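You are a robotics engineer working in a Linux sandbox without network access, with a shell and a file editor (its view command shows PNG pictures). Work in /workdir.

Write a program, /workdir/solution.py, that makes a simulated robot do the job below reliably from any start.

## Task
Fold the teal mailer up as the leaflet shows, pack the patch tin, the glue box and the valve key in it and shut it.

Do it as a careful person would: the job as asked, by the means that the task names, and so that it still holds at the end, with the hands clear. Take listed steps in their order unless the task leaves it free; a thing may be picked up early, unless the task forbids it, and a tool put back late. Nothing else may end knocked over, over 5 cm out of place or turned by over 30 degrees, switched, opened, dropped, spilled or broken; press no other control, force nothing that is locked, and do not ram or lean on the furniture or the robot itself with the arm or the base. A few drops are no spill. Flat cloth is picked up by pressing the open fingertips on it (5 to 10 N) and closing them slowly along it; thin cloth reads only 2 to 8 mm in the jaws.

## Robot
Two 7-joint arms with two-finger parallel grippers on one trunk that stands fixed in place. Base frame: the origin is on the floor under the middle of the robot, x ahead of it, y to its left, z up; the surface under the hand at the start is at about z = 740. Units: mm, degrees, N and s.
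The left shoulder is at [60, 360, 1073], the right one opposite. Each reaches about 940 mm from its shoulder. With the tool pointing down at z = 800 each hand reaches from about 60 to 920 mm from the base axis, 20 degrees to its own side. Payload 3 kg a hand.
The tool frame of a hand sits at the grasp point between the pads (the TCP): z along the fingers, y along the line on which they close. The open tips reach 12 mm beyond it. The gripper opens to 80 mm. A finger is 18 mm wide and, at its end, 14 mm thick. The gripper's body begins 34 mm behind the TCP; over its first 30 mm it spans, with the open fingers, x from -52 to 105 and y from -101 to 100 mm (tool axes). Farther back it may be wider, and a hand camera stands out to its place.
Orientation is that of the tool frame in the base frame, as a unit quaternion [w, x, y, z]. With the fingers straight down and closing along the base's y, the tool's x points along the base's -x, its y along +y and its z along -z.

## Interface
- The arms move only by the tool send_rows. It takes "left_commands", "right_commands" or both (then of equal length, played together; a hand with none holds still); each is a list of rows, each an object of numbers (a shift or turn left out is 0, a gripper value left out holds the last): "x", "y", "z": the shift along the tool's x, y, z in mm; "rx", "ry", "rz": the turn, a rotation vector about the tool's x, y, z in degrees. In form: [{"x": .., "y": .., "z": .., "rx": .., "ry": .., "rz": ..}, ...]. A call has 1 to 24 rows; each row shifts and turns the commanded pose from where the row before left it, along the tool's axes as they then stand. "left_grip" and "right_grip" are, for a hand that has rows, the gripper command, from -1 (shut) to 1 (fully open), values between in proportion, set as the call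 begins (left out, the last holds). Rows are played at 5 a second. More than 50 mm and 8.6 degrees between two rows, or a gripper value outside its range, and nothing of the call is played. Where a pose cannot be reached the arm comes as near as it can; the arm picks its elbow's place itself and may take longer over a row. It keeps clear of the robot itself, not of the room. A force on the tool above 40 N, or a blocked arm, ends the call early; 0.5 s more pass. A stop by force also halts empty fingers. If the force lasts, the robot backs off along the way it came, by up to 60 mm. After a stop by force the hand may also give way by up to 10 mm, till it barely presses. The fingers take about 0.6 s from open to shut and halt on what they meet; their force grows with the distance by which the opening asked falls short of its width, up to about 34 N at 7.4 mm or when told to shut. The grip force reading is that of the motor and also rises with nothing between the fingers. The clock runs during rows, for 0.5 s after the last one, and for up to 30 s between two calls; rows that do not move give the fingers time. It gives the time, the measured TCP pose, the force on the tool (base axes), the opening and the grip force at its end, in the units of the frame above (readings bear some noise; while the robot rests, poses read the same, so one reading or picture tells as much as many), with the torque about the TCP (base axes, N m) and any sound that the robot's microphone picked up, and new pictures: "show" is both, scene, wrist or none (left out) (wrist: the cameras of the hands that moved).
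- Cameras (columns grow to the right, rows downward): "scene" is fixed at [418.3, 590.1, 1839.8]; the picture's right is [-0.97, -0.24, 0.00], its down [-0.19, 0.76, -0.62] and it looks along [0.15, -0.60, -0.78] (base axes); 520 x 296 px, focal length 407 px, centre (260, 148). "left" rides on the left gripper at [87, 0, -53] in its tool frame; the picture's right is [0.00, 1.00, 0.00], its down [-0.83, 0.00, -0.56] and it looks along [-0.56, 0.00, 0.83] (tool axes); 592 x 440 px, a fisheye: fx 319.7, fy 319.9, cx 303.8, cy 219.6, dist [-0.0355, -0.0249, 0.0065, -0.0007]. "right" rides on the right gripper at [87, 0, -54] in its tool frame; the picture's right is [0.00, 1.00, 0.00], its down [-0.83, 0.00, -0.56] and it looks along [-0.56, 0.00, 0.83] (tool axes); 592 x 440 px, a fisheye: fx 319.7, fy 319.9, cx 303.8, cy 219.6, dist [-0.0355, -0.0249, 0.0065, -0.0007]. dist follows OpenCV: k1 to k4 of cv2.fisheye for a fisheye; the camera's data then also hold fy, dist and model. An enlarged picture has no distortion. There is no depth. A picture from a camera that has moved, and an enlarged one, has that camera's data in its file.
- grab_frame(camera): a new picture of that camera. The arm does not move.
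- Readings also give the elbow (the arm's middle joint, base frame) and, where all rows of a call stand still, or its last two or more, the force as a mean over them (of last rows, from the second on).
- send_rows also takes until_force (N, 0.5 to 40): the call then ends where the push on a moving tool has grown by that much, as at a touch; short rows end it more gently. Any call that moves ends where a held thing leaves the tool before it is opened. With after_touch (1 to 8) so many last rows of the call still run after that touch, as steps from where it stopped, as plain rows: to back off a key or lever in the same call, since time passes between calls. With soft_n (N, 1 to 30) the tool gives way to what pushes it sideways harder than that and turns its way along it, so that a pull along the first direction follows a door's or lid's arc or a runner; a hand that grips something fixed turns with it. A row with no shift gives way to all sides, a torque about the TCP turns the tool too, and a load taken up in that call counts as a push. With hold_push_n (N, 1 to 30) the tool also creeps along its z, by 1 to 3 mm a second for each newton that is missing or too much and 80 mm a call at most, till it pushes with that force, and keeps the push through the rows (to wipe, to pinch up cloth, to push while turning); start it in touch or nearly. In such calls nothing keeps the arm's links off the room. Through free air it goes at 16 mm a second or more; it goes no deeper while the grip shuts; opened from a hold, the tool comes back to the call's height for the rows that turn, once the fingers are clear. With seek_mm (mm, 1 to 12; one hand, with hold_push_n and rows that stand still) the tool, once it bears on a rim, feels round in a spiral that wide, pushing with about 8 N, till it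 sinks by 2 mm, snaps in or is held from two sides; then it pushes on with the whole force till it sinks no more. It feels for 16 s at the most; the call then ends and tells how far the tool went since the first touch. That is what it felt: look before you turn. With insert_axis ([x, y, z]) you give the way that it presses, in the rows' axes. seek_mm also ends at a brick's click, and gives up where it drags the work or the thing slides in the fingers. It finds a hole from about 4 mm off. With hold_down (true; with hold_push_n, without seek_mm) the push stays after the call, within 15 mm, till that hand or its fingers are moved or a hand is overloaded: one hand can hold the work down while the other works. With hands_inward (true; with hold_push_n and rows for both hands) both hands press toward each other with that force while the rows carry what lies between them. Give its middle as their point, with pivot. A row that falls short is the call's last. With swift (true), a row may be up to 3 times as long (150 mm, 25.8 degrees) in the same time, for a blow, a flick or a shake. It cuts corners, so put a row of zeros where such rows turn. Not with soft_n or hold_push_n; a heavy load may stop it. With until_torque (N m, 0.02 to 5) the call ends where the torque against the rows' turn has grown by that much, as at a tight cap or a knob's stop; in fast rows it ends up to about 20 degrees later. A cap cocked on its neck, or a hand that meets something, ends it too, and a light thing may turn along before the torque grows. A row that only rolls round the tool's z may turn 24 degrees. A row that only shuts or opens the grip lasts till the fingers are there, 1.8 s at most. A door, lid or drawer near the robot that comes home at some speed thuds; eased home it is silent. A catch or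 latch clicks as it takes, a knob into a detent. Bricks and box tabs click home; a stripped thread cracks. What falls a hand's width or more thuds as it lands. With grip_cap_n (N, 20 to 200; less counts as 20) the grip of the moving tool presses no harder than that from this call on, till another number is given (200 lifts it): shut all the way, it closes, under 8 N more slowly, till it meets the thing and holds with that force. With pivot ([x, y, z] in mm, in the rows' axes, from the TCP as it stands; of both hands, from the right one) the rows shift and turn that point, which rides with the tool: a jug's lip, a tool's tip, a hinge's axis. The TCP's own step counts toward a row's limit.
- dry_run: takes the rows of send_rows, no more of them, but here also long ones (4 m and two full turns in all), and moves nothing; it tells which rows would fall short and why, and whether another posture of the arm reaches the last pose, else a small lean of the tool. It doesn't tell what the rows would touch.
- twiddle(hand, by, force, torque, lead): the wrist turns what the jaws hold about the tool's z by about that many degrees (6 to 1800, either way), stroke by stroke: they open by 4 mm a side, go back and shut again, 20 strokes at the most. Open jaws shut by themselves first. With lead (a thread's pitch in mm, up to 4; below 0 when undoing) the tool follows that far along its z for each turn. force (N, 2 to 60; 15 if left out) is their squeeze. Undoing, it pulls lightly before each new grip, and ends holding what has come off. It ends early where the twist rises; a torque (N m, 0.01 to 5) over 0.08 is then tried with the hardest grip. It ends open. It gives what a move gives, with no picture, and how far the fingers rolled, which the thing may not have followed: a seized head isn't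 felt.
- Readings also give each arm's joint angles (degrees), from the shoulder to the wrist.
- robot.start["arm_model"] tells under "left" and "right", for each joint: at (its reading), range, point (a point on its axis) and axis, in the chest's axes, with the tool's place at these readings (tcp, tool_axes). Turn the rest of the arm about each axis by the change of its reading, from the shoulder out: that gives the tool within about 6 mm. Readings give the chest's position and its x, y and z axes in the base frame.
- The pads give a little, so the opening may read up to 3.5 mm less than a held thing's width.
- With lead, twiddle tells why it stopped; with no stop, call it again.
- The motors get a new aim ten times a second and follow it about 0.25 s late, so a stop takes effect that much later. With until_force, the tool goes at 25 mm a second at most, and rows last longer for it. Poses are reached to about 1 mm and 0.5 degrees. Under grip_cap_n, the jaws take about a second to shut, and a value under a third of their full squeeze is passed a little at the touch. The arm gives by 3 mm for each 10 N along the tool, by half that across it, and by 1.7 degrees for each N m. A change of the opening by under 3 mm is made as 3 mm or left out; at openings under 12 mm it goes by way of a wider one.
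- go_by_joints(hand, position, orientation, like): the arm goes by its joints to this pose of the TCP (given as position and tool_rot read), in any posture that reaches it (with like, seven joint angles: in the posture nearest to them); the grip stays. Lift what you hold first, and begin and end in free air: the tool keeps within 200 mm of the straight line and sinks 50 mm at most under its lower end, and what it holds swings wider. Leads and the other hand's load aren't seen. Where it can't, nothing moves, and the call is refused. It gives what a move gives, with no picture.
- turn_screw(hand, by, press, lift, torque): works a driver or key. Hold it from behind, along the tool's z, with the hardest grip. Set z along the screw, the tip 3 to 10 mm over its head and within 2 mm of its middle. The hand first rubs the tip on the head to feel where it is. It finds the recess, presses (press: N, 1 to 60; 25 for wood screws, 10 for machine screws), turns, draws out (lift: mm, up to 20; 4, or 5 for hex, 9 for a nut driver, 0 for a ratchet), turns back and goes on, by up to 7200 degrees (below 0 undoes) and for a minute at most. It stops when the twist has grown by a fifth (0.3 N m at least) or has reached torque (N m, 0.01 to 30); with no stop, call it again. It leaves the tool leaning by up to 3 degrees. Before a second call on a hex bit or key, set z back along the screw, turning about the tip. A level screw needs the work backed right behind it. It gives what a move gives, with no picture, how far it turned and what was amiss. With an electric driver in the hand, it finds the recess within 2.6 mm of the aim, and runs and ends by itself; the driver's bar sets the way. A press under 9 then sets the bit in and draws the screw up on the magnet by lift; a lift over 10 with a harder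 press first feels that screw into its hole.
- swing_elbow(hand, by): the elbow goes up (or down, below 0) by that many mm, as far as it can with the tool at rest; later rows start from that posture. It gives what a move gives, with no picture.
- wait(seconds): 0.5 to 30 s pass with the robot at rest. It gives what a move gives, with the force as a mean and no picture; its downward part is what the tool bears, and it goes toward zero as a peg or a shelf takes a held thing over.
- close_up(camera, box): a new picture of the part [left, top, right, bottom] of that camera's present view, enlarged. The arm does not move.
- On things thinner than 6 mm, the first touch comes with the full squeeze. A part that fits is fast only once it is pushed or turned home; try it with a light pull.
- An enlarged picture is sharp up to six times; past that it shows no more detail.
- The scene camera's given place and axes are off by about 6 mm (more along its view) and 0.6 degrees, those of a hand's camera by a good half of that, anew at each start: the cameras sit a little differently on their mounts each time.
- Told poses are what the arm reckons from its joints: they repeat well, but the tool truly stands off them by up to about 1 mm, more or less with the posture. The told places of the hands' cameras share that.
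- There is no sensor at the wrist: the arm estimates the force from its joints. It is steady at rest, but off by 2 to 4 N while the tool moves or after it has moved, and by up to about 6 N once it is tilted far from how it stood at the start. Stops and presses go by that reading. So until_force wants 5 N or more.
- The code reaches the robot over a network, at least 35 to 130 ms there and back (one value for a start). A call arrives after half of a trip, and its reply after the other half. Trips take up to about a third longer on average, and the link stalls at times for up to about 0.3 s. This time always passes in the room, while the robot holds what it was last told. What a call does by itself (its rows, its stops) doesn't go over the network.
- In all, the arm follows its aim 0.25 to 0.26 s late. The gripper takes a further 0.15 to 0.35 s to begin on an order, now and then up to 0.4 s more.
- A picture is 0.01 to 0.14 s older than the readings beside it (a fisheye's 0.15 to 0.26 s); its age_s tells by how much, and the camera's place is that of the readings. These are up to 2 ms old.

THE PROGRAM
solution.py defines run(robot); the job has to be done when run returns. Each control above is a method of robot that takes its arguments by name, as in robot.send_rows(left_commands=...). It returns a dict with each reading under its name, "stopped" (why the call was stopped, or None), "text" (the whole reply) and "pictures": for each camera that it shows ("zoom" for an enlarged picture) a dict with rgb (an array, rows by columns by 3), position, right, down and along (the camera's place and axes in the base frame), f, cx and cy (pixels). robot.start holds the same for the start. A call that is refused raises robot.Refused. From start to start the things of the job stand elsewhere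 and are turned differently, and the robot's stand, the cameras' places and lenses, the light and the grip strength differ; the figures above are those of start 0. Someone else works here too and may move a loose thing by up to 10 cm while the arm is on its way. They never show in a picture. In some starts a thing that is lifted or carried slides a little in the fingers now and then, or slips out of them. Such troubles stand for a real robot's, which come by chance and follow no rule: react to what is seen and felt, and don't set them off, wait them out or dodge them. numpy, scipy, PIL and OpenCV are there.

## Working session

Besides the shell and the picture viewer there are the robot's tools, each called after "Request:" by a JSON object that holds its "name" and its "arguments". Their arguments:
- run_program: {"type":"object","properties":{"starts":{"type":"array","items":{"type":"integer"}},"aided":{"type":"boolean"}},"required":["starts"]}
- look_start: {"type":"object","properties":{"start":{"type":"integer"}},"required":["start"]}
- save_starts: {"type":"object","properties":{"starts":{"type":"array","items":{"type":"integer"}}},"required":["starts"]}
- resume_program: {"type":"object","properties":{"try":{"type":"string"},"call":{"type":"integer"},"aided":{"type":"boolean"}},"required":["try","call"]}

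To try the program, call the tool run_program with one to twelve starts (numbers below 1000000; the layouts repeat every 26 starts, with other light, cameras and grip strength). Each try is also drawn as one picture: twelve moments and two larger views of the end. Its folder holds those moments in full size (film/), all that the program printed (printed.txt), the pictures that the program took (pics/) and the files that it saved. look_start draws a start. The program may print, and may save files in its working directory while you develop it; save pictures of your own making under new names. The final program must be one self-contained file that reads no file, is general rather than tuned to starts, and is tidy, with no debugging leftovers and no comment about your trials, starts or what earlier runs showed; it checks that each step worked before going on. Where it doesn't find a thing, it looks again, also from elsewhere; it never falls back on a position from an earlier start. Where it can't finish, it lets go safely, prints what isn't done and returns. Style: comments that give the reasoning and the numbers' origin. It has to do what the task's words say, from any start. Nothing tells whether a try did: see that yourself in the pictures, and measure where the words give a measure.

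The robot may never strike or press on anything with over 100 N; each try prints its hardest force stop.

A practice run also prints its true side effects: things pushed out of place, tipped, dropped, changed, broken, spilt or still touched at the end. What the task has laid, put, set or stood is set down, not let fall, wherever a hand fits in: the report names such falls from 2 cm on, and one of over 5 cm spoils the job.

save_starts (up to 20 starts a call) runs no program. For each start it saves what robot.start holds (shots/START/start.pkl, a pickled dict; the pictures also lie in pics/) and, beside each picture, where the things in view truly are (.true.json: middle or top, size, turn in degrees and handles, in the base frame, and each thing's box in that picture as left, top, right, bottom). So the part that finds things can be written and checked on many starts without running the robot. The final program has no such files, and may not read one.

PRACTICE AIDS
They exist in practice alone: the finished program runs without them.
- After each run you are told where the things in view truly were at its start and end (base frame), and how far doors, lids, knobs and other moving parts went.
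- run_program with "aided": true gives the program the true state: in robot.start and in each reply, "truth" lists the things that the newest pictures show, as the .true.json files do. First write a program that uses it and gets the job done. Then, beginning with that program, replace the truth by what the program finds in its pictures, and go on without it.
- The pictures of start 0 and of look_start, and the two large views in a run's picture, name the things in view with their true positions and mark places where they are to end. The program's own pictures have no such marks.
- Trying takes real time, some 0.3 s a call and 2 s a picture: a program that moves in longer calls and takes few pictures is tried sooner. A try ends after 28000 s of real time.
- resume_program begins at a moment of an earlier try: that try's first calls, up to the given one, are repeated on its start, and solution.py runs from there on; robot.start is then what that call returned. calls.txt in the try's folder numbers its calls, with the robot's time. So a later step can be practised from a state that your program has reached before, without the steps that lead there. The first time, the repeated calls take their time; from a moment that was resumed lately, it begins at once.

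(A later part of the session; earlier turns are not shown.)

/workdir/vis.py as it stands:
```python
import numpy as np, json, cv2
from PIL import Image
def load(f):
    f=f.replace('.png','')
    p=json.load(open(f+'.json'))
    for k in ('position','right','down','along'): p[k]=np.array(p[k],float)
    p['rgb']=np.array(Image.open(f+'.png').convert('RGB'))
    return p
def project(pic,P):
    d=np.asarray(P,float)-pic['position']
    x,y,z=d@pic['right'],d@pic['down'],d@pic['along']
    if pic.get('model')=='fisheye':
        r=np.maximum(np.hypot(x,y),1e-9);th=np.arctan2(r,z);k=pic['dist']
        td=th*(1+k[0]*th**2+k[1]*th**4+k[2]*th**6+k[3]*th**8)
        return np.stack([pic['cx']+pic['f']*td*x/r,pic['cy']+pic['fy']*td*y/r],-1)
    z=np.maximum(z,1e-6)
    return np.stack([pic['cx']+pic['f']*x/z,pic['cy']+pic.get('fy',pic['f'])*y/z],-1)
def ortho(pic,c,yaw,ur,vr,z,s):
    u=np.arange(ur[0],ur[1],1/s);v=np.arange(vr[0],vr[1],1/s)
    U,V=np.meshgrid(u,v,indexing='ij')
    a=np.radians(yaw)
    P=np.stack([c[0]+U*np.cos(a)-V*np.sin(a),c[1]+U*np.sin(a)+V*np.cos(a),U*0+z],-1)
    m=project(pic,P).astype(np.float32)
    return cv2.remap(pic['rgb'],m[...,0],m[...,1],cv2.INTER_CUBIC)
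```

```bash
cd /workdir && cat > t1.py <<'E'
from vis import *
import glob
fs=sorted(glob.glob('runs/007_start7/pics/*zoom.png'))
c=(579.7,-29.1);yaw=-1.27
out=[]
S=3
acc=np.zeros((400*S,440*S,3));wt=np.zeros((400*S,440*S))
for f in fs[1:]:
    p=load(f); o=ortho(p,c,yaw,(-125,275),(-220,220),743,S).astype(float)
    p2=dict(p); yy,xx=np.mgrid[:p['rgb'].shape[0],:p['rgb'].shape[1]]
    w=np.exp(-((xx-296)**2+(yy-200)**2)/(2*110**2))*255; w[480:]=0
    p2['rgb']=w.astype(np.float32)
    w=np.maximum(ortho(p2,c,yaw,(-125,275),(-220,220),743,S),0)**4
    acc+=o*w[...,None];wt+=w
im=(acc/np.maximum(wt,1e-9)[...,None]).astype(np.uint8)
im=np.ascontiguousarray(im)
for u in range(-120,275,20):
    for v in range(-220,220,20):
        cv2.circle(im,((v+220)*S,(u+125)*S),1,(255,0,0),-1)
    cv2.putText(im,str(u),(0,(u+125)*S),0,.4,(255,255,255))
for v in range(-220,220,20): cv2.putText(im,str(v),((v+220)*S-10,10),0,.4,(255,255,255))
Image.fromarray(im).save('pics/o.png')
E
python3 t1.py
```

```text
(no output)
```

View /workdir/pics/o.png

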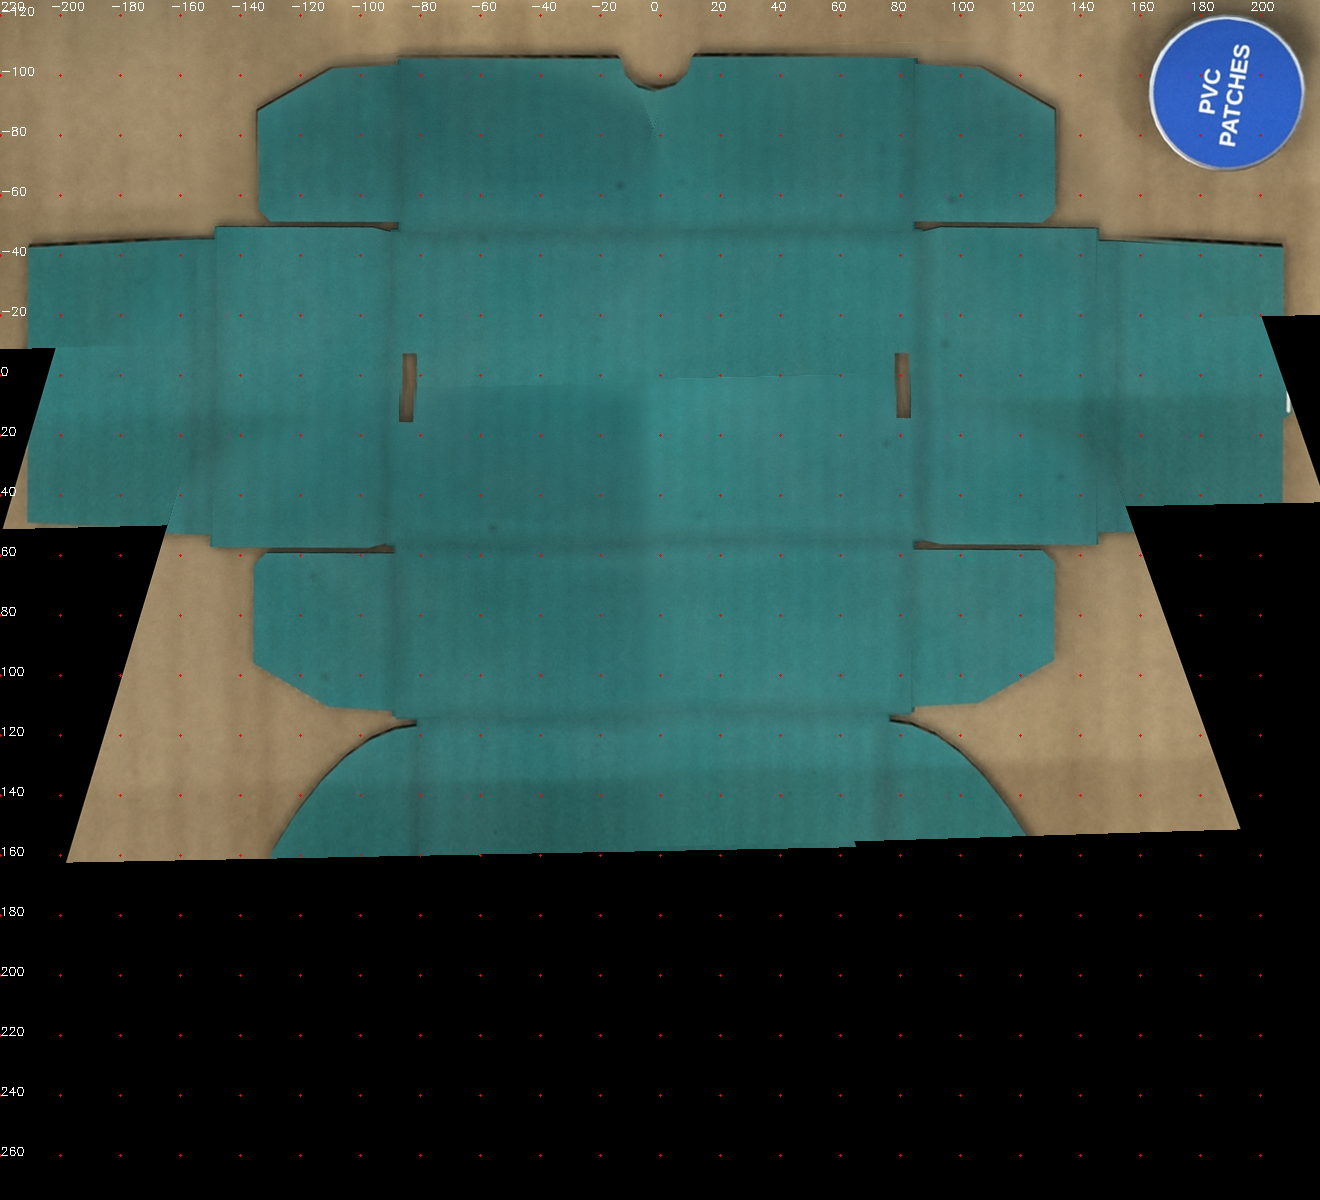

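```bash
cd /workdir && cat > dev.py <<'E'
import numpy as np, json
from scipy.spatial.transform import Rotation as Rot
np.set_printoptions(precision=1,suppress=True,linewidth=200)
def q2R(q): return Rot.from_quat([q[1],q[2],q[3],q[0]]).as_matrix()
def R2q(R):
    x,y,z,w=Rot.from_matrix(R).as_quat(); return [w,x,y,z]
def Rx(a): return Rot.from_euler('x',a,degrees=True).as_matrix()
def Ry(a): return Rot.from_euler('y',a,degrees=True).as_matrix()
def Rz(a): return Rot.from_euler('z',a,degrees=True).as_matrix()
D=np.diag([-1.,1,-1])
V=lambda *a: np.array(a,float)
sind=lambda a: np.sin(np.radians(a))
cosd=lambda a: np.cos(np.radians(a))
HANDS=('left','right')
SHORT={'front wall':'F','back wall':'B','left front ear':'lfe','right front ear':'rfe','left back ear':'lbe','right back ear':'rbe','left outer wall':'lo','left wall top':'lt','left inner wall':'li','right outer wall':'ro','right wall top':'rt','right inner wall':'ri','lid':'lid','left lid wing':'lw','right lid wing':'rw','tuck flap':'tuck'}
class Dev:
    def __init__(s,robot):
        s.r=robot; s.st=robot.start; s.cmd={}; s.n=0
        s.o=V(0,0,0); s.Rb=np.eye(3)
        for h in HANDS: s.sync(h)
    def frame(s,x,y,yaw,z=740.):
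        s.o=V(x,y,z); s.Rb=Rz(yaw)
    def sync(s,h):
        s.cmd[h]=(V(*s.st[h+'_position']),q2R(s.st[h+'_tool_rot']))
    def pose(s,h):
        p,R=s.cmd[h]; return s.Rb.T@(p-s.o),s.Rb.T@R
    def meas(s,h):
        return s.Rb.T@(V(*s.st[h+'_position'])-s.o),s.Rb.T@q2R(s.st[h+'_tool_rot'])
    def force(s,h): return s.Rb.T@V(*s.st.get(h+'_mean force',s.st[h+'_ft_force']))
    def go(s,left=None,right=None,step=40,turn=8,lg=None,rg=None,still=0,**kw):
        """left/right: (p,R) or list of them, box frame; lists of both hands are played in step."""
        W={h:([w] if isinstance(w,tuple) else list(w)) for h,w in (('left',left),('right',right)) if w is not None}
        G={'left':lg,'right':rg}
        for h in HANDS:
            if G[h] is not None and h not in W: W[h]=[s.pose(h)]
        m=max(len(w) for w in W.values())
        for h in W: W[h]=[(s.o+s.Rb@np.asarray(p,float),s.Rb@R) for p,R in W[h]]; W[h]+=[W[h][-1]]*(m-len(W[h]))
        cur=dict(s.cmd); P={h:[] for h in W}
        for i in range(m):
            n=1
            for h in W:
                n=max(n,int(np.ceil(np.linalg.norm(W[h][i][0]-cur[h][0])/step-1e-6)),int(np.ceil(np.degrees(Rot.from_matrix(cur[h][1].T@W[h][i][1]).magnitude())/turn-1e-6)))
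            for h in W:
                p0,R0=cur[h];p1,R1=W[h][i];rv=Rot.from_matrix(R0.T@R1).as_rotvec()
                P[h]+=[(p0+(p1-p0)*k/n,R0@Rot.from_rotvec(rv*k/n).as_matrix()) for k in range(1,n+1)]
                cur[h]=W[h][i]
        for h in W: P[h]+=[P[h][-1]]*still
        N=len(P[h]); show=kw.pop('show',None)
        for a in range(0,N,24):
            args=dict(kw)
            for h in W:
                rows=[]
                for p,R in P[h][a:a+24]:
                    p0,R0=s.cmd[h]; d=R0.T@(p-p0); r=np.degrees(Rot.from_matrix(R0.T@R).as_rotvec())
                    rows.append(dict(zip(('x','y','z','rx','ry','rz'),[round(float(t),4) for t in (*d,*r)])))
                    s.cmd[h]=(p,R)
                args[h+'_commands']=rows
                if G[h] is not None: args[h+'_grip']=float(np.clip(G[h]/40-1,-1,1))
            if show and a+24>=N: args['show']=show
            s.st=s.r.send_rows(**args); s.n+=1
            odd=s.odd()
            if odd: print('  !',s.n,odd)
            if s.st['stopped'] or 'out of reach' in s.st['text'] or 'hold_push_n' in kw or 'soft_n' in kw:
                for h in W: s.sync(h)
                if s.st['stopped'] or 'out of reach' in s.st['text']: return False
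        return True
    def odd(s):
        return ' | '.join(l for l in s.st['text'].split('\n') if not l.startswith(('time_s','left_','right_','chest','left joints allow','right joints allow','truth')))[:400]
    def wait(s,t):
        s.st=s.r.wait(seconds=t); s.n+=1
    def log(s,tag,hands=HANDS):
        o=f'[{s.n} {s.st["time_s"]:.0f}s] {tag}:'
        for h in hands:
            o+=f' {h[0].upper()} p{s.meas(h)[0]} e{s.meas(h)[0]-s.pose(h)[0]} F{s.force(h)} w{s.st[h+"_grip_width"]}'
        print(o)
    def truth(s,tag='',cam='scene'):
        T={}
        for c in cam.split(','):
            r=s.r.grab_frame(camera=c); s.n+=1
            T.update({t['name']:t for t in r.get('truth',[])})
        m=T.get('teal mailer')
        print(f'   T[{s.n}] {tag}',(m['centre'],m['yaw'],m['tilt']) if m else None,' '.join(f'{k}={T["teal mailer "+n]["now"]:.0f}' for n,k in SHORT.items() if 'teal mailer '+n in T))
        return T
def at(pt,R,off):
    """pose that puts the tool-frame point off at pt"""
    return (np.asarray(pt,float)-R@np.asarray(off,float),R)
E
cat > mk.sh <<'E'
#!/bin/bash
cat dev.py "$@" > solution.py
E
chmod +x mk.sh
cat > last.sh <<'E'
#!/bin/bash
d=$(ls -d /workdir/runs/* | tail -1); echo $d; cat $d/printed.txt
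E
chmod +x last.sh
cat > e1.py <<'E'
def run(robot):
    d=Dev(robot); d.frame(579.7,-29.1,-1.3)
    RL=Rx(-25)@Rz(90)@D   # left: y along u, leaning to the left, camera ... 
    RL=Rx(-30)@Rz(-90)@D
    RR=Rz(90)@D
    d.go(left=(V(20,200,200),D),right=(V(-70,-150,200),D),lg=0)
    d.go(left=(V(20,70,60),RL),right=(V(-80,-60,60),RR))
    d.log('above')
    d.go(left=(V(20,70,25),RL))
    d.go(left=(V(20,70,5),RL),step=1.5,until_force=6)
    d.log('touch'); print(d.st['text'])
    d.go(left=d.pose('left'),still=3); d.log('zero rows')
    p,R=d.pose('left'); d.go(left=(p-V(0,0,2),R),still=3); d.log('2 more')
    d.go(left=d.pose('left'),still=3); d.log('zero rows')
    d.go(left=d.pose('left'),still=3); d.log('zero rows')
    # right: outer finger's inner face at u=-115
    RR=Ry(-5)@Rz(90)@D
    print(RR)
    off=V(0,40,12)
    d.go(right=at((-116,-50,10),RR,off)); d.log('r above')
    d.go(right=at((-116,-50,-5),RR,off),step=1.5,until_force=6); d.log('r touch')
    p,R=d.meas('right'); print(p+R@off)
    d.truth('x','scene')
E
./mk.sh e1.py
```

```text
(no output)
```

Request:
{"name": "run_program", "arguments": {"starts": [7], "aided": true}}

```text
start 7: the program ran to its end; ended at 17 s after 11 calls; force stops 0; side effects: rk box is still touched; picture: runs/008_start7/film.png
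truly, at the start (base frame, mm): teal mailer middle [580.0, -29.0, 742.0], turned -91.0 degrees; patch tin middle [483.0, 162.0, 748.0], turned 170.0 degrees; teal mailer inside top [584.0, -29.0, 743.0], turned -91.0 degrees; glue box middle [481.0, -317.0, 748.0], turned 36.0 degrees; valve key middle [596.0, -383.0, 748.0], turned -120.0 degrees; teal mailer left front ear middle [503.0, 80.0, 742.0], turned to 0.0 degrees (shut 90.0, open 0.0); teal mailer left outer wall middle [582.0, 88.0, 742.0], turned to 0.0 degrees (shut 90.0, open 0.0); teal mailer left wall top middle [583.0, 121.0, 742.0], turned to -0.0 degrees (shut 90.0, open 0.0); teal mailer left inner wall middle [584.0, 152.0, 742.0], turned to -0.0 degrees (shut 90.0, open 0.0); teal mailer front wall middle [500.0, -27.0, 742.0], turned to -0.0 degrees (shut 90.0, open 0.0); teal mailer left back ear middle [661.0, 77.0, 741.0], turned to 0.0 degrees (shut 90.0, open 0.0); teal mailer right inner wall middle [576.0, -210.0, 742.0], turned to -0.0 degrees (shut 90.0, open 0.0); teal mailer back wall middle [661.0, -31.0, 741.0], turned to -0.0 degrees (shut 90.0, open 0.0); teal mailer right wall top middle [577.0, -179.0, 742.0], turned to -0.0 degrees (shut 90.0, open 0.0); teal mailer left lid wing middle [742.0, 66.0, 741.0], turned to 0.0 degrees (shut 90.0, open 0.0); teal mailer right outer wall middle [577.0, -147.0, 742.0], turned to 0.0 degrees (shut 90.0, open 0.0)
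truly, at the end (base frame, mm): teal mailer middle [580.0, -29.0, 741.0], turned -91.0 degrees; patch tin middle [483.0, 162.0, 748.0], turned 170.0 degrees; teal mailer inside top [584.0, -29.0, 743.0], turned -91.0 degrees; glue box middle [481.0, -317.0, 748.0], turned 36.0 degrees; valve key middle [596.0, -383.0, 748.0], turned -120.0 degrees; teal mailer front wall middle [500.0, -27.0, 742.0], turned to 0.0 degrees (shut 90.0, open 0.0); teal mailer left outer wall middle [583.0, 88.0, 742.0], turned to 0.0 degrees (shut 90.0, open 0.0); teal mailer right front ear middle [499.0, -135.0, 742.0], turned to 0.0 degrees (shut 90.0, open 0.0); teal mailer left back ear middle [661.0, 76.0, 742.0], turned to 0.0 degrees (shut 90.0, open 0.0); teal mailer left wall top middle [583.0, 121.0, 742.0], turned to -0.0 degrees (shut 90.0, open 0.0); teal mailer back wall middle [661.0, -31.0, 741.0], turned to -0.0 degrees (shut 90.0, open 0.0); teal mailer right outer wall middle [577.0, -147.0, 742.0], turned to 0.0 degrees (shut 90.0, open 0.0); teal mailer left front ear middle [503.0, 80.0, 742.0], turned to 0.0 degrees (shut 90.0, open 0.0); teal mailer left inner wall middle [584.0, 152.0, 742.0], turned to -0.0 degrees (shut 90.0, open 0.0); teal mailer right wall top middle [577.0, -179.0, 742.0], turned to -0.0 degrees (shut 90.0, open 0.0); teal mailer left lid wing middle [742.0, 65.0, 742.0], turned to 0.0 degrees (shut 90.0, open 0.0)
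truly, parts that move: teal mailer left front ear turns from 90 (shut) to 0 (open) degrees: 0 at the start, 0 to 0 on the way, 0 at the end; teal mailer left outer wall turns from 90 (shut) to 0 (open) degrees: 0 at the start, 0 to 0 on the way, 0 at the end; teal mailer left wall top turns from 90 (shut) to 0 (open) degrees: -0 at the start, -0 to -0 on the way, -0 at the end; teal mailer left inner wall turns from 90 (shut) to 0 (open) degrees: -0 at the start, -0 to -0 on the way, -0 at the end; teal mailer front wall turns from 90 (shut) to 0 (open) degrees: -0 at the start, -0 to -0 on the way, 0 at the end; teal mailer left back ear turns from 90 (shut) to 0 (open) degrees: 0 at the start, 0 to 0 on the way, 0 at the end; teal mailer right inner wall turns from 90 (shut) to 0 (open) degrees: -0 at the start, -0 to -0 on the way, -0 at the end; teal mailer back wall turns from 90 (shut) to 0 (open) degrees: -0 at the start, -0 to -0 on the way, -0 at the end
.4] w0.0 R p[-80.1 -59.5  59.7] e[-0.1  0.5 -0.3] F[-0.   0.4  1.2] w80.0
  ! 4 stopped in row 8 (left hand): the force on the tool changed by as much as was asked; the commanded pose now lies on the row's line, as far along as the tool got
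[4 8s] touch: L p[19.4 70.  17.9] e[0. 0. 0.] F[-0.7  0.1  3. ] w0.0 R p[-80.  -59.9  59.7] e[ 0.   0.1 -0.3] F[-0.3 -0.1  0.2] w80.0
time_s: 8.0
left_position: [600.7, 40.4, 757.9]
left_tool_rot: [0.182, 0.69, 0.676, -0.184]
left_ft_force: [-0.7, 0.1, 3.0]
left_ft_torque: [0.21, -0.01, 0.11]
left_grip_width: 0.0
left_grasp_force: 23.0
left_joint angles: [-8.9, 50.0, 36.3, 114.8, 8.7, 13.9, -85.0]
left_elbow: [349.1, 356.0, 1224.9]
right_position: [498.4, -87.2, 799.7]
right_tool_rot: [-0.002, -0.698, 0.716, -0.002]
right_ft_force: [-0.3, -0.1, 0.2]
right_ft_torque: [-0.09, 0.03, -0.03]
right_grip_width: 80.0
right_grasp_force: 0.1
right_joint angles: [10.7, 25.5, 18.9, 132.6, -20.2, 24.6, -42.1]
right_elbow: [258.0, -295.8, 1324.9]
left joints allow a turn about the tool's z of: [170.0, -240.0]
chest position: [-0.2, 0.1, 1073.0]
chest axes: [[1.0, 0.0, 0.0], [0.0, 1.0, 0.0], [0.0, 0.0, 1.0]]
stopped in row 8 (left hand): the force on the tool changed by as much as was asked; the commanded pose now lies on the row's line, as far along as the tool got
[5 9s] zero rows: L p[19.5 70.  18. ] e[0.1 0.  0.1] F[-0.6 -0.1  2.8] w0.0 R p[-80.  -59.9  59.7] e[ 0.   0.1 -0.3] F[-0.2 -0.1  0.3] w80.0
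[6 11s] 2 more: L p[19.5 70.  17.8] e[0.1 0.  1.9] F[-1.7  0.3  6.9] w0.0 R p[-80.1 -59.9  59.8] e[-0.1  0.1 -0.2] F[-0.2 -0.1  0.3] w80.0
[7 12s] zero rows: L p[19.5 70.  17.8] e[0.1 0.  1.9] F[-1.7  0.3  6.9] w0.0 R p[-80.1 -59.9  59.8] e[-0.1  0.1 -0.2] F[-0.2 -0.1  0.3] w80.0
[8 14s] zero rows: L p[19.5 70.  17.8] e[0.1 0.  1.9] F[-1.7  0.3  6.9] w0.0 R p[-80.1 -59.9  59.8] e[-0.1  0.1 -0.2] F[-0.2 -0.1  0.3] w80.0
[[-0.  -1.   0.1]
 [-1.   0.   0. ]
 [-0.  -0.1 -1. ]]
[9 15s] r above: L p[19.6 69.9 17.8] e[ 0.2 -0.1  1.9] F[-1.9 -0.1  7.2] w0.0 R p[-77.2 -50.   24.9] e[ 0.   0.  -0.5] F[ 0.4 -0.2  1.6] w80.0
  ! 10 stopped in row 9 (right hand): the force on the tool changed by as much as was asked; the commanded pose now lies on the row's line, as far along as the tool got
[10 17s] r touch: L p[19.6 70.1 18. ] e[0.2 0.1 2.1] F[ 0.  -0.4  2.8] w0.0 R p[-77.8 -50.2  17. ] e[0. 0. 0.] F[0.4 1.2 1. ] w80.0
[-116.6  -50.     1.6]
   T[11] x ([580.0, -29.0, 741.0], -91.0, 0) F=0 B=-0 lfe=0 rfe=0 lbe=0 lo=0 lt=-0 li=-0 ro=0 rt=-0 lw=0
```

```bash
cd /workdir && ./last.sh | head -60
```

```text
/workdir/runs/008_start7
[2 5s] above: L p[20.2 70.5 60.7] e[0.2 0.5 0.7] F[-1.8 -0.1  2.4] w0.0 R p[-80.1 -59.5  59.7] e[-0.1  0.5 -0.3] F[-0.   0.4  1.2] w80.0
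  ! 4 stopped in row 8 (left hand): the force on the tool changed by as much as was asked; the commanded pose now lies on the row's line, as far along as the tool got
[4 8s] touch: L p[19.4 70.  17.9] e[0. 0. 0.] F[-0.7  0.1  3. ] w0.0 R p[-80.  -59.9  59.7] e[ 0.   0.1 -0.3] F[-0.3 -0.1  0.2] w80.0
time_s: 8.0
left_position: [600.7, 40.4, 757.9]
left_tool_rot: [0.182, 0.69, 0.676, -0.184]
left_ft_force: [-0.7, 0.1, 3.0]
left_ft_torque: [0.21, -0.01, 0.11]
left_grip_width: 0.0
left_grasp_force: 23.0
left_joint angles: [-8.9, 50.0, 36.3, 114.8, 8.7, 13.9, -85.0]
left_elbow: [349.1, 356.0, 1224.9]
right_position: [498.4, -87.2, 799.7]
right_tool_rot: [-0.002, -0.698, 0.716, -0.002]
right_ft_force: [-0.3, -0.1, 0.2]
right_ft_torque: [-0.09, 0.03, -0.03]
right_grip_width: 80.0
right_grasp_force: 0.1
right_joint angles: [10.7, 25.5, 18.9, 132.6, -20.2, 24.6, -42.1]
right_elbow: [258.0, -295.8, 1324.9]
left joints allow a turn about the tool's z of: [170.0, -240.0]
chest position: [-0.2, 0.1, 1073.0]
chest axes: [[1.0, 0.0, 0.0], [0.0, 1.0, 0.0], [0.0, 0.0, 1.0]]
stopped in row 8 (left hand): the force on the tool changed by as much as was asked; the commanded pose now lies on the row's line, as far along as the tool got
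[5 9s] zero rows: L p[19.5 70.  18. ] e[0.1 0.  0.1] F[-0.6 -0.1  2.8] w0.0 R p[-80.  -59.9  59.7] e[ 0.   0.1 -0.3] F[-0.2 -0.1  0.3] w80.0
[6 11s] 2 more: L p[19.5 70.  17.8] e[0.1 0.  1.9] F[-1.7  0.3  6.9] w0.0 R p[-80.1 -59.9  59.8] e[-0.1  0.1 -0.2] F[-0.2 -0.1  0.3] w80.0
[7 12s] zero rows: L p[19.5 70.  17.8] e[0.1 0.  1.9] F[-1.7  0.3  6.9] w0.0 R p[-80.1 -59.9  59.8] e[-0.1  0.1 -0.2] F[-0.2 -0.1  0.3] w80.0
[8 14s] zero rows: L p[19.5 70.  17.8] e[0.1 0.  1.9] F[-1.7  0.3  6.9] w0.0 R p[-80.1 -59.9  59.8] e[-0.1  0.1 -0.2] F[-0.2 -0.1  0.3] w80.0
[[-0.  -1.   0.1]
 [-1.   0.   0. ]
 [-0.  -0.1 -1. ]]
[9 15s] r above: L p[19.6 69.9 17.8] e[ 0.2 -0.1  1.9] F[-1.9 -0.1  7.2] w0.0 R p[-77.2 -50.   24.9] e[ 0.   0.  -0.5] F[ 0.4 -0.2  1.6] w80.0
  ! 10 stopped in row 9 (right hand): the force on the tool changed by as much as was asked; the commanded pose now lies on the row's line, as far along as the tool got
[10 17s] r touch: L p[19.6 70.1 18. ] e[0.2 0.1 2.1] F[ 0.  -0.4  2.8] w0.0 R p[-77.8 -50.2  17. ] e[0. 0. 0.] F[0.4 1.2 1. ] w80.0
[-116.6  -50.     1.6]
   T[11] x ([580.0, -29.0, 741.0], -91.0, 0) F=0 B=-0 lfe=0 rfe=0 lbe=0 lo=0 lt=-0 li=-0 ro=0 rt=-0 lw=0
```

```bash
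cd /workdir && cat > e1.py <<'E'
def run(robot):
    d=Dev(robot); d.frame(579.7,-29.1,-1.3)
    RL=Rx(-30)@Rz(-90)@D
    RR=Rz(90)@D
    d.go(left=(V(20,200,200),D),right=(V(-70,-150,200),D),lg=0)
    d.go(left=(V(20,70,60),RL),right=(V(-80,-60,60),RR))
    d.go(left=(V(20,70,20),RL))
    d.go(left=d.pose('left'),still=6,hold_push_n=12,hold_down=True); d.log('hold')
    RR=Ry(-3)@Rz(90)@D
    off=V(0,40,12)
    d.go(right=at((-113,-50,5),RR,off)); d.log('r above')
    d.go(right=at((-113,-50,1.0),RR,off),step=2); d.log('r low')
    for u in (-110,-109,-108,-107):
        d.go(right=at((u,-50,1.0),RR,off),step=2,still=2); d.log('r %g'%u)
    for a in (5,10,20,30,45):
        r=55.5
        d.go(right=at((-51.5-r*cosd(a),-50,1.0+r*sind(a)),RR,off),step=2,still=2); d.log('a %g'%a)
        d.truth(str(a),'right')
E
./mk.sh e1.py
```

```text
(no output)
```

Request:
{"name": "run_program", "arguments": {"starts": [7], "aided": true}}

```text
start 7: the program ran to its end; ended at 26 s after 20 calls; force stops 0; side effects: rk box is still touched; picture: runs/009_start7/film.png
truly, at the start (base frame, mm): teal mailer middle [580.0, -29.0, 742.0], turned -91.0 degrees; patch tin middle [483.0, 162.0, 748.0], turned 170.0 degrees; teal mailer inside top [584.0, -29.0, 743.0], turned -91.0 degrees; glue box middle [481.0, -317.0, 748.0], turned 36.0 degrees; valve key middle [596.0, -383.0, 748.0], turned -120.0 degrees; teal mailer left front ear middle [503.0, 80.0, 742.0], turned to 0.0 degrees (shut 90.0, open 0.0); teal mailer left outer wall middle [582.0, 88.0, 742.0], turned to 0.0 degrees (shut 90.0, open 0.0); teal mailer left wall top middle [583.0, 121.0, 742.0], turned to -0.0 degrees (shut 90.0, open 0.0); teal mailer left inner wall middle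 [584.0, 152.0, 742.0], turned to -0.0 degrees (shut 90.0, open 0.0); teal mailer front wall middle [500.0, -27.0, 742.0], turned to -0.0 degrees (shut 90.0, open 0.0); teal mailer left back ear middle [661.0, 77.0, 741.0], turned to 0.0 degrees (shut 90.0, open 0.0); teal mailer right inner wall middle [576.0, -210.0, 742.0], turned to -0.0 degrees (shut 90.0, open 0.0); teal mailer back wall middle [661.0, -31.0, 741.0], turned to -0.0 degrees (shut 90.0, open 0.0); teal mailer right wall top middle [577.0, -179.0, 742.0], turned to -0.0 degrees (shut 90.0, open 0.0); teal mailer left lid wing middle [742.0, 66.0, 741.0], turned to 0.0 degrees (shut 90.0, open 0.0); teal mailer right outer wall middle [577.0, -147.0, 742.0], turned to 0.0 degrees (shut 90.0, open 0.0)
truly, at the end (base frame, mm): teal mailer middle [582.0, -31.0, 741.0], turned -91.0 degrees; patch tin middle [483.0, 162.0, 748.0], turned 170.0 degrees; teal mailer inside top [586.0, -31.0, 743.0], turned -91.0 degrees; glue box middle [481.0, -317.0, 748.0], turned 36.0 degrees; valve key middle [596.0, -383.0, 748.0], turned -120.0 degrees; teal mailer left outer wall middle [584.0, 86.0, 742.0], turned to 0.0 degrees (shut 90.0, open 0.0); teal mailer left back ear middle [662.0, 75.0, 742.0], turned to 0.0 degrees (shut 90.0, open 0.0); teal mailer front wall middle [502.0, -30.0, 742.0], turned to 1.2 degrees (shut 90.0, open 0.0); teal mailer right front ear middle [501.0, -137.0, 742.0], turned to 0.0 degrees (shut 90.0, open 0.0); teal mailer left wall top middle [584.0, 119.0, 742.0], turned to -0.0 degrees (shut 90.0, open 0.0); teal mailer back wall middle [662.0, -32.0, 741.0], turned to 0.0 degrees (shut 90.0, open 0.0); teal mailer right outer wall middle [580.0, -149.0, 742.0], turned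 to -0.0 degrees (shut 90.0, open 0.0); teal mailer left front ear middle [504.0, 77.0, 742.0], turned to 0.0 degrees (shut 90.0, open 0.0); teal mailer left inner wall middle [584.0, 150.0, 742.0], turned to -0.0 degrees (shut 90.0, open 0.0); teal mailer right wall top middle [580.0, -181.0, 742.0], turned to 0.0 degrees (shut 90.0, open 0.0); teal mailer left lid wing middle [743.0, 64.0, 742.0], turned to 0.0 degrees (shut 90.0, open 0.0)
truly, parts that move: teal mailer left front ear turns from 90 (shut) to 0 (open) degrees: 0 at the start, 0 to 0 on the way, 0 at the end; teal mailer left outer wall turns from 90 (shut) to 0 (open) degrees: 0 at the start, 0 to 0 on the way, 0 at the end; teal mailer left wall top turns from 90 (shut) to 0 (open) degrees: -0 at the start, -0 to -0 on the way, -0 at the end; teal mailer left inner wall turns from 90 (shut) to 0 (open) degrees: -0 at the start, -0 to -0 on the way, -0 at the end; teal mailer front wall turns from 90 (shut) to 0 (open) degrees: -0 at the start, -0 to 1.2 on the way, 1.2 at the end; teal mailer left back ear turns from 90 (shut) to 0 (open) degrees: 0 at the start, 0 to 0 on the way, 0 at the end; teal mailer right inner wall turns from 90 (shut) to 0 (open) degrees: -0 at the start, -0 to -0 on the way, -0 at the end; teal mailer back wall turns from 90 (shut) to 0 (open) degrees: -0 at the start, -0 to -0 on the way, 0 at the end
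[4 8s] hold: L p[20.4 66.7 17.7] e[0. 0. 0.] F[-2.2  3.3  9.4] w0.0 R p[-80.3 -60.   59.9] e[-0.3 -0.  -0.1] F[-0.6  0.  -0. ] w80.0
[5 9s] r above: L p[20.4 66.7 17.7] e[0. 0. 0.] F[-3.   3.7 12.7] w0.0 R p[-73.9 -49.6  19.5] e[-0.2  0.4  0.4] F[0.1 0.5 0.2] w80.0
[6 10s] r low: L p[20.4 66.7 17.7] e[0. 0. 0.] F[-2.5  3.8 12. ] w0.0 R p[-73.1 -50.3  15.3] e[ 0.6 -0.3  0.2] F[-0.9 -0.   0.5] w80.0
[7 11s] r -110: L p[20.4 66.6 17.7] e[ 0.  -0.1  0. ] F[-2.6  3.9 12.3] w0.0 R p[-71.1 -50.1  15.2] e[-0.4 -0.1  0.1] F[-2.   0.6  0.9] w80.0
[8 12s] r -109: L p[20.4 66.6 17.7] e[ 0.  -0.1  0. ] F[-2.6  3.9 12.2] w0.0 R p[-69.8 -50.1  15.4] e[-0.1 -0.1  0.3] F[-1.2  1.   0.7] w80.0
[9 14s] r -108: L p[20.4 66.6 17.7] e[ 0.  -0.1  0. ] F[-2.5  3.9 12.3] w0.0 R p[-68.7 -50.3  15. ] e[ 0.  -0.3 -0.1] F[0.  1.6 3. ] w80.0
[10 15s] r -107: L p[20.4 66.6 17.7] e[ 0.  -0.1  0. ] F[-2.5  3.8 12.2] w0.0 R p[-68.3 -49.8  15.1] e[-0.6  0.2  0. ] F[-1.   1.5  1.4] w80.0
[11 17s] a 5: L p[20.7 66.4 17.7] e[ 0.3 -0.3  0. ] F[-1.8  3.3 12.1] w0.0 R p[-67.6 -50.   20.1] e[-0.1 -0.   0.2] F[0.4 0.6 0.1] w80.0
   T[12] 5 ([582.0, -31.0, 741.0], -91.0, 0) F=1 B=0 lfe=0 rfe=0 lbe=0 lo=0 lt=-0 li=-0 ro=-0 rt=0 lw=0
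[13 18s] a 10: L p[20.7 66.4 17.7] e[ 0.3 -0.3  0. ] F[-1.9  3.2 12.2] w0.0 R p[-66.9 -50.2  24.6] e[-0.  -0.2 -0.1] F[-0.1  1.4  0.8] w80.0
   T[14] 10 ([582.0, -31.0, 741.0], -91.0, 0) F=1 B=0 lfe=0 rfe=0 lbe=0 lo=0 lt=-0 li=-0 ro=-0 rt=0 lw=0
[15 20s] a 20: L p[20.7 66.4 17.7] e[ 0.3 -0.3  0. ] F[-1.8  3.1 12.1] w0.0 R p[-64.6 -50.3  33.4] e[-0.2 -0.3 -0.7] F[-0.  -0.4  0.2] w80.0
   T[16] 20 ([582.0, -31.0, 741.0], -91.0, 0) F=1 B=0 lfe=0 rfe=0 lbe=0 lo=0 lt=-0 li=-0 ro=-0 rt=0 lw=0
[17 23s] a 30: L p[20.7 66.4 17.7] e[ 0.3 -0.3  0. ] F[-1.7  3.1 12.1] w0.0 R p[-60.  -50.8  42.2] e[ 0.3 -0.8 -0.6] F[-0.1  1.   1.4] w80.0
   T[18] 30 ([582.0, -31.0, 741.0], -91.0, 0) F=1 B=0 lfe=0 rfe=0 lbe=0 lo=0 lt=-0 li=-0 ro=-0 rt=0 lw=0
[19 26s] a 45: L p[20.7 66.4 17.7] e[ 0.3 -0.3  0. ] F[-1.7  3.1 12.1] w0.0 R p[-51.1 -50.   54. ] e[ 0.3  0.  -0.3] F[-0.5  0.8 -0.5] w80.0
   T[20] 45 ([582.0, -31.0, 741.0], -91.0, 0) F=1 B=0 lfe=0 rfe=0 lbe=0 lo=0 lt=-0 li=-0 ro=-0 rt=0 lw=0
```

```bash
cd /workdir && cat > e1.py <<'E'
def run(robot):
    d=Dev(robot); d.frame(579.7,-29.1,-1.3)
    RL=Rx(-30)@Rz(-90)@D
    RR=Rz(90)@D
    d.go(left=(V(20,200,200),D),right=(V(-70,-150,200),D),lg=0)
    d.go(left=(V(20,70,60),RL),right=(V(-80,-60,60),RR))
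    d.go(left=(V(20,70,20),RL))
    d.go(left=(V(20,70,12),RL),step=2,still=2); d.log('hold')
    d.truth('held')
    RR=Ry(-3)@Rz(90)@D
    off=V(0,40,12)
    d.go(right=at((-113,-50,5),RR,off))
    d.go(right=at((-113,-50,0.8),RR,off),step=2); d.log('r low')
    for u in (-109,-107,-105,-103):
        d.go(right=at((u,-50,0.8),RR,off),step=2,still=2); d.log('r %g'%u); d.truth(str(u),'scene')
    for a in (3,6,10,20,30,45):
        r=51.5
        d.go(right=at((-51.5-r*cosd(a),-50,.8+r*sind(a)),RR,off),step=2,still=2); d.log('a %g'%a,['right'])
        d.truth(str(a),'scene')
E
./mk.sh e1.py
```

```text
(no output)
```

Request:
{"name": "run_program", "arguments": {"starts": [7], "aided": true}}

```text
start 7: the program ran to its end; ended at 27 s after 27 calls; force stops 0; side effects: rk box is still touched; picture: runs/010_start7/film.png
truly, at the start (base frame, mm): teal mailer middle [580.0, -29.0, 742.0], turned -91.0 degrees; patch tin middle [483.0, 162.0, 748.0], turned 170.0 degrees; teal mailer inside top [584.0, -29.0, 743.0], turned -91.0 degrees; glue box middle [481.0, -317.0, 748.0], turned 36.0 degrees; valve key middle [596.0, -383.0, 748.0], turned -120.0 degrees; teal mailer left front ear middle [503.0, 80.0, 742.0], turned to 0.0 degrees (shut 90.0, open 0.0); teal mailer left outer wall middle [582.0, 88.0, 742.0], turned to 0.0 degrees (shut 90.0, open 0.0); teal mailer left wall top middle [583.0, 121.0, 742.0], turned to -0.0 degrees (shut 90.0, open 0.0); teal mailer left inner wall middle [584.0, 152.0, 742.0], turned to -0.0 degrees (shut 90.0, open 0.0); teal mailer front wall middle [500.0, -27.0, 742.0], turned to -0.0 degrees (shut 90.0, open 0.0); teal mailer left back ear middle [661.0, 77.0, 741.0], turned to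 0.0 degrees (shut 90.0, open 0.0); teal mailer right inner wall middle [576.0, -210.0, 742.0], turned to -0.0 degrees (shut 90.0, open 0.0); teal mailer back wall middle [661.0, -31.0, 741.0], turned to -0.0 degrees (shut 90.0, open 0.0); teal mailer right wall top middle [577.0, -179.0, 742.0], turned to -0.0 degrees (shut 90.0, open 0.0); teal mailer left lid wing middle [742.0, 66.0, 741.0], turned to 0.0 degrees (shut 90.0, open 0.0); teal mailer right outer wall middle [577.0, -147.0, 742.0], turned to 0.0 degrees (shut 90.0, open 0.0)
truly, at the end (base frame, mm): teal mailer middle [584.0, -29.0, 741.0], turned -90.0 degrees; patch tin middle [483.0, 162.0, 748.0], turned 170.0 degrees; teal mailer inside top [588.0, -29.0, 743.0], turned -90.0 degrees; glue box middle [481.0, -317.0, 748.0], turned 36.0 degrees; valve key middle [596.0, -383.0, 748.0], turned -120.0 degrees; teal mailer left outer wall middle [583.0, 89.0, 742.0], turned to 0.0 degrees (shut 90.0, open 0.0); teal mailer left back ear middle [662.0, 79.0, 742.0], turned to 0.0 degrees (shut 90.0, open 0.0); teal mailer front wall middle [504.0, -29.0, 742.0], turned to 1.1 degrees (shut 90.0, open 0.0); teal mailer right front ear middle [506.0, -137.0, 742.0], turned to 0.0 degrees (shut 90.0, open 0.0); teal mailer left wall top middle [583.0, 121.0, 742.0], turned to -0.0 degrees (shut 90.0, open 0.0); teal mailer back wall middle [665.0, -28.0, 741.0], turned to 0.0 degrees (shut 90.0, open 0.0); teal mailer right outer wall middle [585.0, -146.0, 742.0], turned to -0.0 degrees (shut 90.0, open 0.0); teal mailer left front ear middle [504.0, 78.0, 742.0], turned to 0.0 degrees (shut 90.0, open 0.0); teal mailer left inner wall middle [583.0, 152.0, 742.0], turned to -0.0 degrees (shut 90.0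, open 0.0); teal mailer right wall top middle [585.0, -179.0, 742.0], turned to 0.0 degrees (shut 90.0, open 0.0); teal mailer left lid wing middle [743.0, 70.0, 742.0], turned to 0.0 degrees (shut 90.0, open 0.0)
truly, parts that move: teal mailer left front ear turns from 90 (shut) to 0 (open) degrees: 0 at the start, 0 to 0 on the way, 0 at the end; teal mailer left outer wall turns from 90 (shut) to 0 (open) degrees: 0 at the start, 0 to 0 on the way, 0 at the end; teal mailer left wall top turns from 90 (shut) to 0 (open) degrees: -0 at the start, -0 to -0 on the way, -0 at the end; teal mailer left inner wall turns from 90 (shut) to 0 (open) degrees: -0 at the start, -0 to -0 on the way, -0 at the end; teal mailer front wall turns from 90 (shut) to 0 (open) degrees: -0 at the start, -0 to 1.7 on the way, 1.1 at the end; teal mailer left back ear turns from 90 (shut) to 0 (open) degrees: 0 at the start, 0 to 0 on the way, 0 at the end; teal mailer right inner wall turns from 90 (shut) to 0 (open) degrees: -0 at the start, -0 to -0 on the way, -0 at the end; teal mailer back wall turns from 90 (shut) to 0 (open) degrees: -0 at the start, -0 to -0 on the way, 0 at the end
[4 8s] hold: L p[19.7 69.6 17.7] e[-0.3 -0.4  5.7] F[-3.5  2.1 13.3] w0.0 R p[-80.3 -59.9  60.2] e[-0.3  0.1  0.2] F[-0.6  0.  -0. ] w80.0
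   T[5] held ([580.0, -29.0, 741.0], -91.0, 0) F=0 B=0 lfe=0 rfe=0 lbe=0 lo=0 lt=-0 li=-0 ro=0 rt=-0 lw=0
[7 10s] r low: L p[19.8 69.6 17.7] e[-0.2 -0.4  5.7] F[-3.   1.8 12.8] w0.0 R p[-74.  -49.7  15.1] e[-0.3  0.3  0.2] F[-1.6  0.4  3.5] w80.0
[8 11s] r -109: L p[19.8 69.6 17.7] e[-0.2 -0.4  5.7] F[-3.2  2.1 13.2] w0.0 R p[-70.2 -49.5  15.2] e[-0.5  0.5  0.3] F[-0.3  1.2  0.9] w80.0
   T[9] -109 ([580.0, -29.0, 741.0], -91.0, 0) F=0 B=0 lfe=0 rfe=0 lbe=0 lo=0 lt=-0 li=-0 ro=-0 rt=-0 lw=0
[10 13s] r -107: L p[20.2 69.5 17.7] e[ 0.2 -0.5  5.7] F[-2.2  1.7 12.8] w0.0 R p[-68.1 -50.3  15. ] e[-0.4 -0.3  0.1] F[-2.4 -0.7  1.5] w80.0
   T[11] -107 ([581.0, -29.0, 741.0], -91.0, 0) F=0 B=0 lfe=0 rfe=0 lbe=0 lo=0 lt=-0 li=-0 ro=0 rt=-0 lw=0
[12 14s] r -105: L p[20.6 69.9 17.7] e[ 0.6 -0.1  5.7] F[-1.1  1.8 12.4] w0.0 R p[-66.9 -50.5  15.1] e[-1.2 -0.5  0.2] F[-3.  -1.6  0.6] w80.0
   T[13] -105 ([582.0, -29.0, 741.0], -91.0, 0) F=0 B=0 lfe=0 rfe=0 lbe=0 lo=0 lt=-0 li=-0 ro=0 rt=-0 lw=0
[14 16s] r -103: L p[21.1 70.4 17.7] e[1.1 0.4 5.7] F[ 0.4  2.  12.6] w0.0 R p[-65.1 -50.9  15.1] e[-1.4 -0.9  0.2] F[-3.9 -3.4  2. ] w80.0
   T[15] -103 ([583.0, -29.0, 741.0], -90.0, 0) F=0 B=0 lfe=0 rfe=0 lbe=0 lo=0 lt=-0 li=-0 ro=0 rt=0 lw=0
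[16 17s] a 3: R p[-64.9 -50.9  16.7] e[-1.2 -0.9 -0.9] F[-3.1 -1.8 -0.5] w80.0
   T[17] 3 ([583.0, -29.0, 741.0], -90.0, 0) F=2 B=0 lfe=0 rfe=0 lbe=0 lo=0 lt=-0 li=-0 ro=-0 rt=0 lw=0
[18 19s] a 6: R p[-63.3 -50.1  20.1] e[ 0.1 -0.1 -0.2] F[-0.2  0.6 -0.1] w80.0
   T[19] 6 ([584.0, -29.0, 741.0], -90.0, 0) F=1 B=0 lfe=0 rfe=0 lbe=0 lo=0 lt=-0 li=-0 ro=-0 rt=0 lw=0
[20 20s] a 10: R p[-62.4 -50.2  23.9] e[ 0.5 -0.2  0.1] F[-0.2  0.5 -0.6] w80.0
   T[21] 10 ([584.0, -29.0, 741.0], -90.0, 0) F=1 B=0 lfe=0 rfe=0 lbe=0 lo=0 lt=-0 li=-0 ro=-0 rt=0 lw=0
[22 22s] a 20: R p[-59.8 -50.4  32.2] e[ 0.8 -0.4 -0.3] F[ 1.  -0.4  0.5] w80.0
   T[23] 20 ([584.0, -29.0, 741.0], -90.0, 0) F=1 B=0 lfe=0 rfe=0 lbe=0 lo=0 lt=-0 li=-0 ro=-0 rt=0 lw=0
[24 24s] a 30: R p[-56.6 -50.4  40.2] e[ 0.2 -0.4 -0.4] F[ 0.2 -0.   0.9] w80.0
   T[25] 30 ([584.0, -29.0, 741.0], -90.0, 0) F=1 B=0 lfe=0 rfe=0 lbe=0 lo=0 lt=-0 li=-0 ro=-0 rt=0 lw=0
[26 27s] a 45: R p[-49.4 -50.1  51.5] e[-0.8 -0.1  0.2] F[ 0.4 -0.9  1.1] w80.0
   T[27] 45 ([584.0, -29.0, 741.0], -90.0, 0) F=1 B=0 lfe=0 rfe=0 lbe=0 lo=0 lt=-0 li=-0 ro=-0 rt=0 lw=0
```

```bash
cd /workdir && cat > e1.py <<'E'
def run(robot):
    d=Dev(robot); d.frame(579.7,-29.1,-1.3)
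    RL=Rx(-15)@D
    RR=Rx(3)@D
    d.go(left=(V(0,150,200),D),right=(V(0,-170,200),D),lg=0)
    d.go(left=(V(0,60,60),RL),right=(V(0,-172,60),RR))
    d.go(left=(V(0,60,20),RL))
    d.go(left=(V(0,60,11),RL),step=2,still=2); d.log('hold')
    d.truth('held')
    off=V(0,-40,12)
    d.go(right=at((25,-213,5),RR,off))
    d.go(right=at((25,-213,0.8),RR,off),step=2); d.log('r low')
    for v in (-208,-206,-204,-202):
        d.go(right=at((25,v,0.8),RR,off),step=2,still=2); d.log('r %g'%v)
    d.truth('','scene')
    for a in (2,4,6,10,20,30):
        r=114
        d.go(right=at((25,-88-r*cosd(a),.8+r*sind(a)),RR,off),step=2,still=2); d.log('a %g'%a,['right'])
        d.truth(str(a),'right')
E
./mk.sh e1.py
```

```text
(no output)
```

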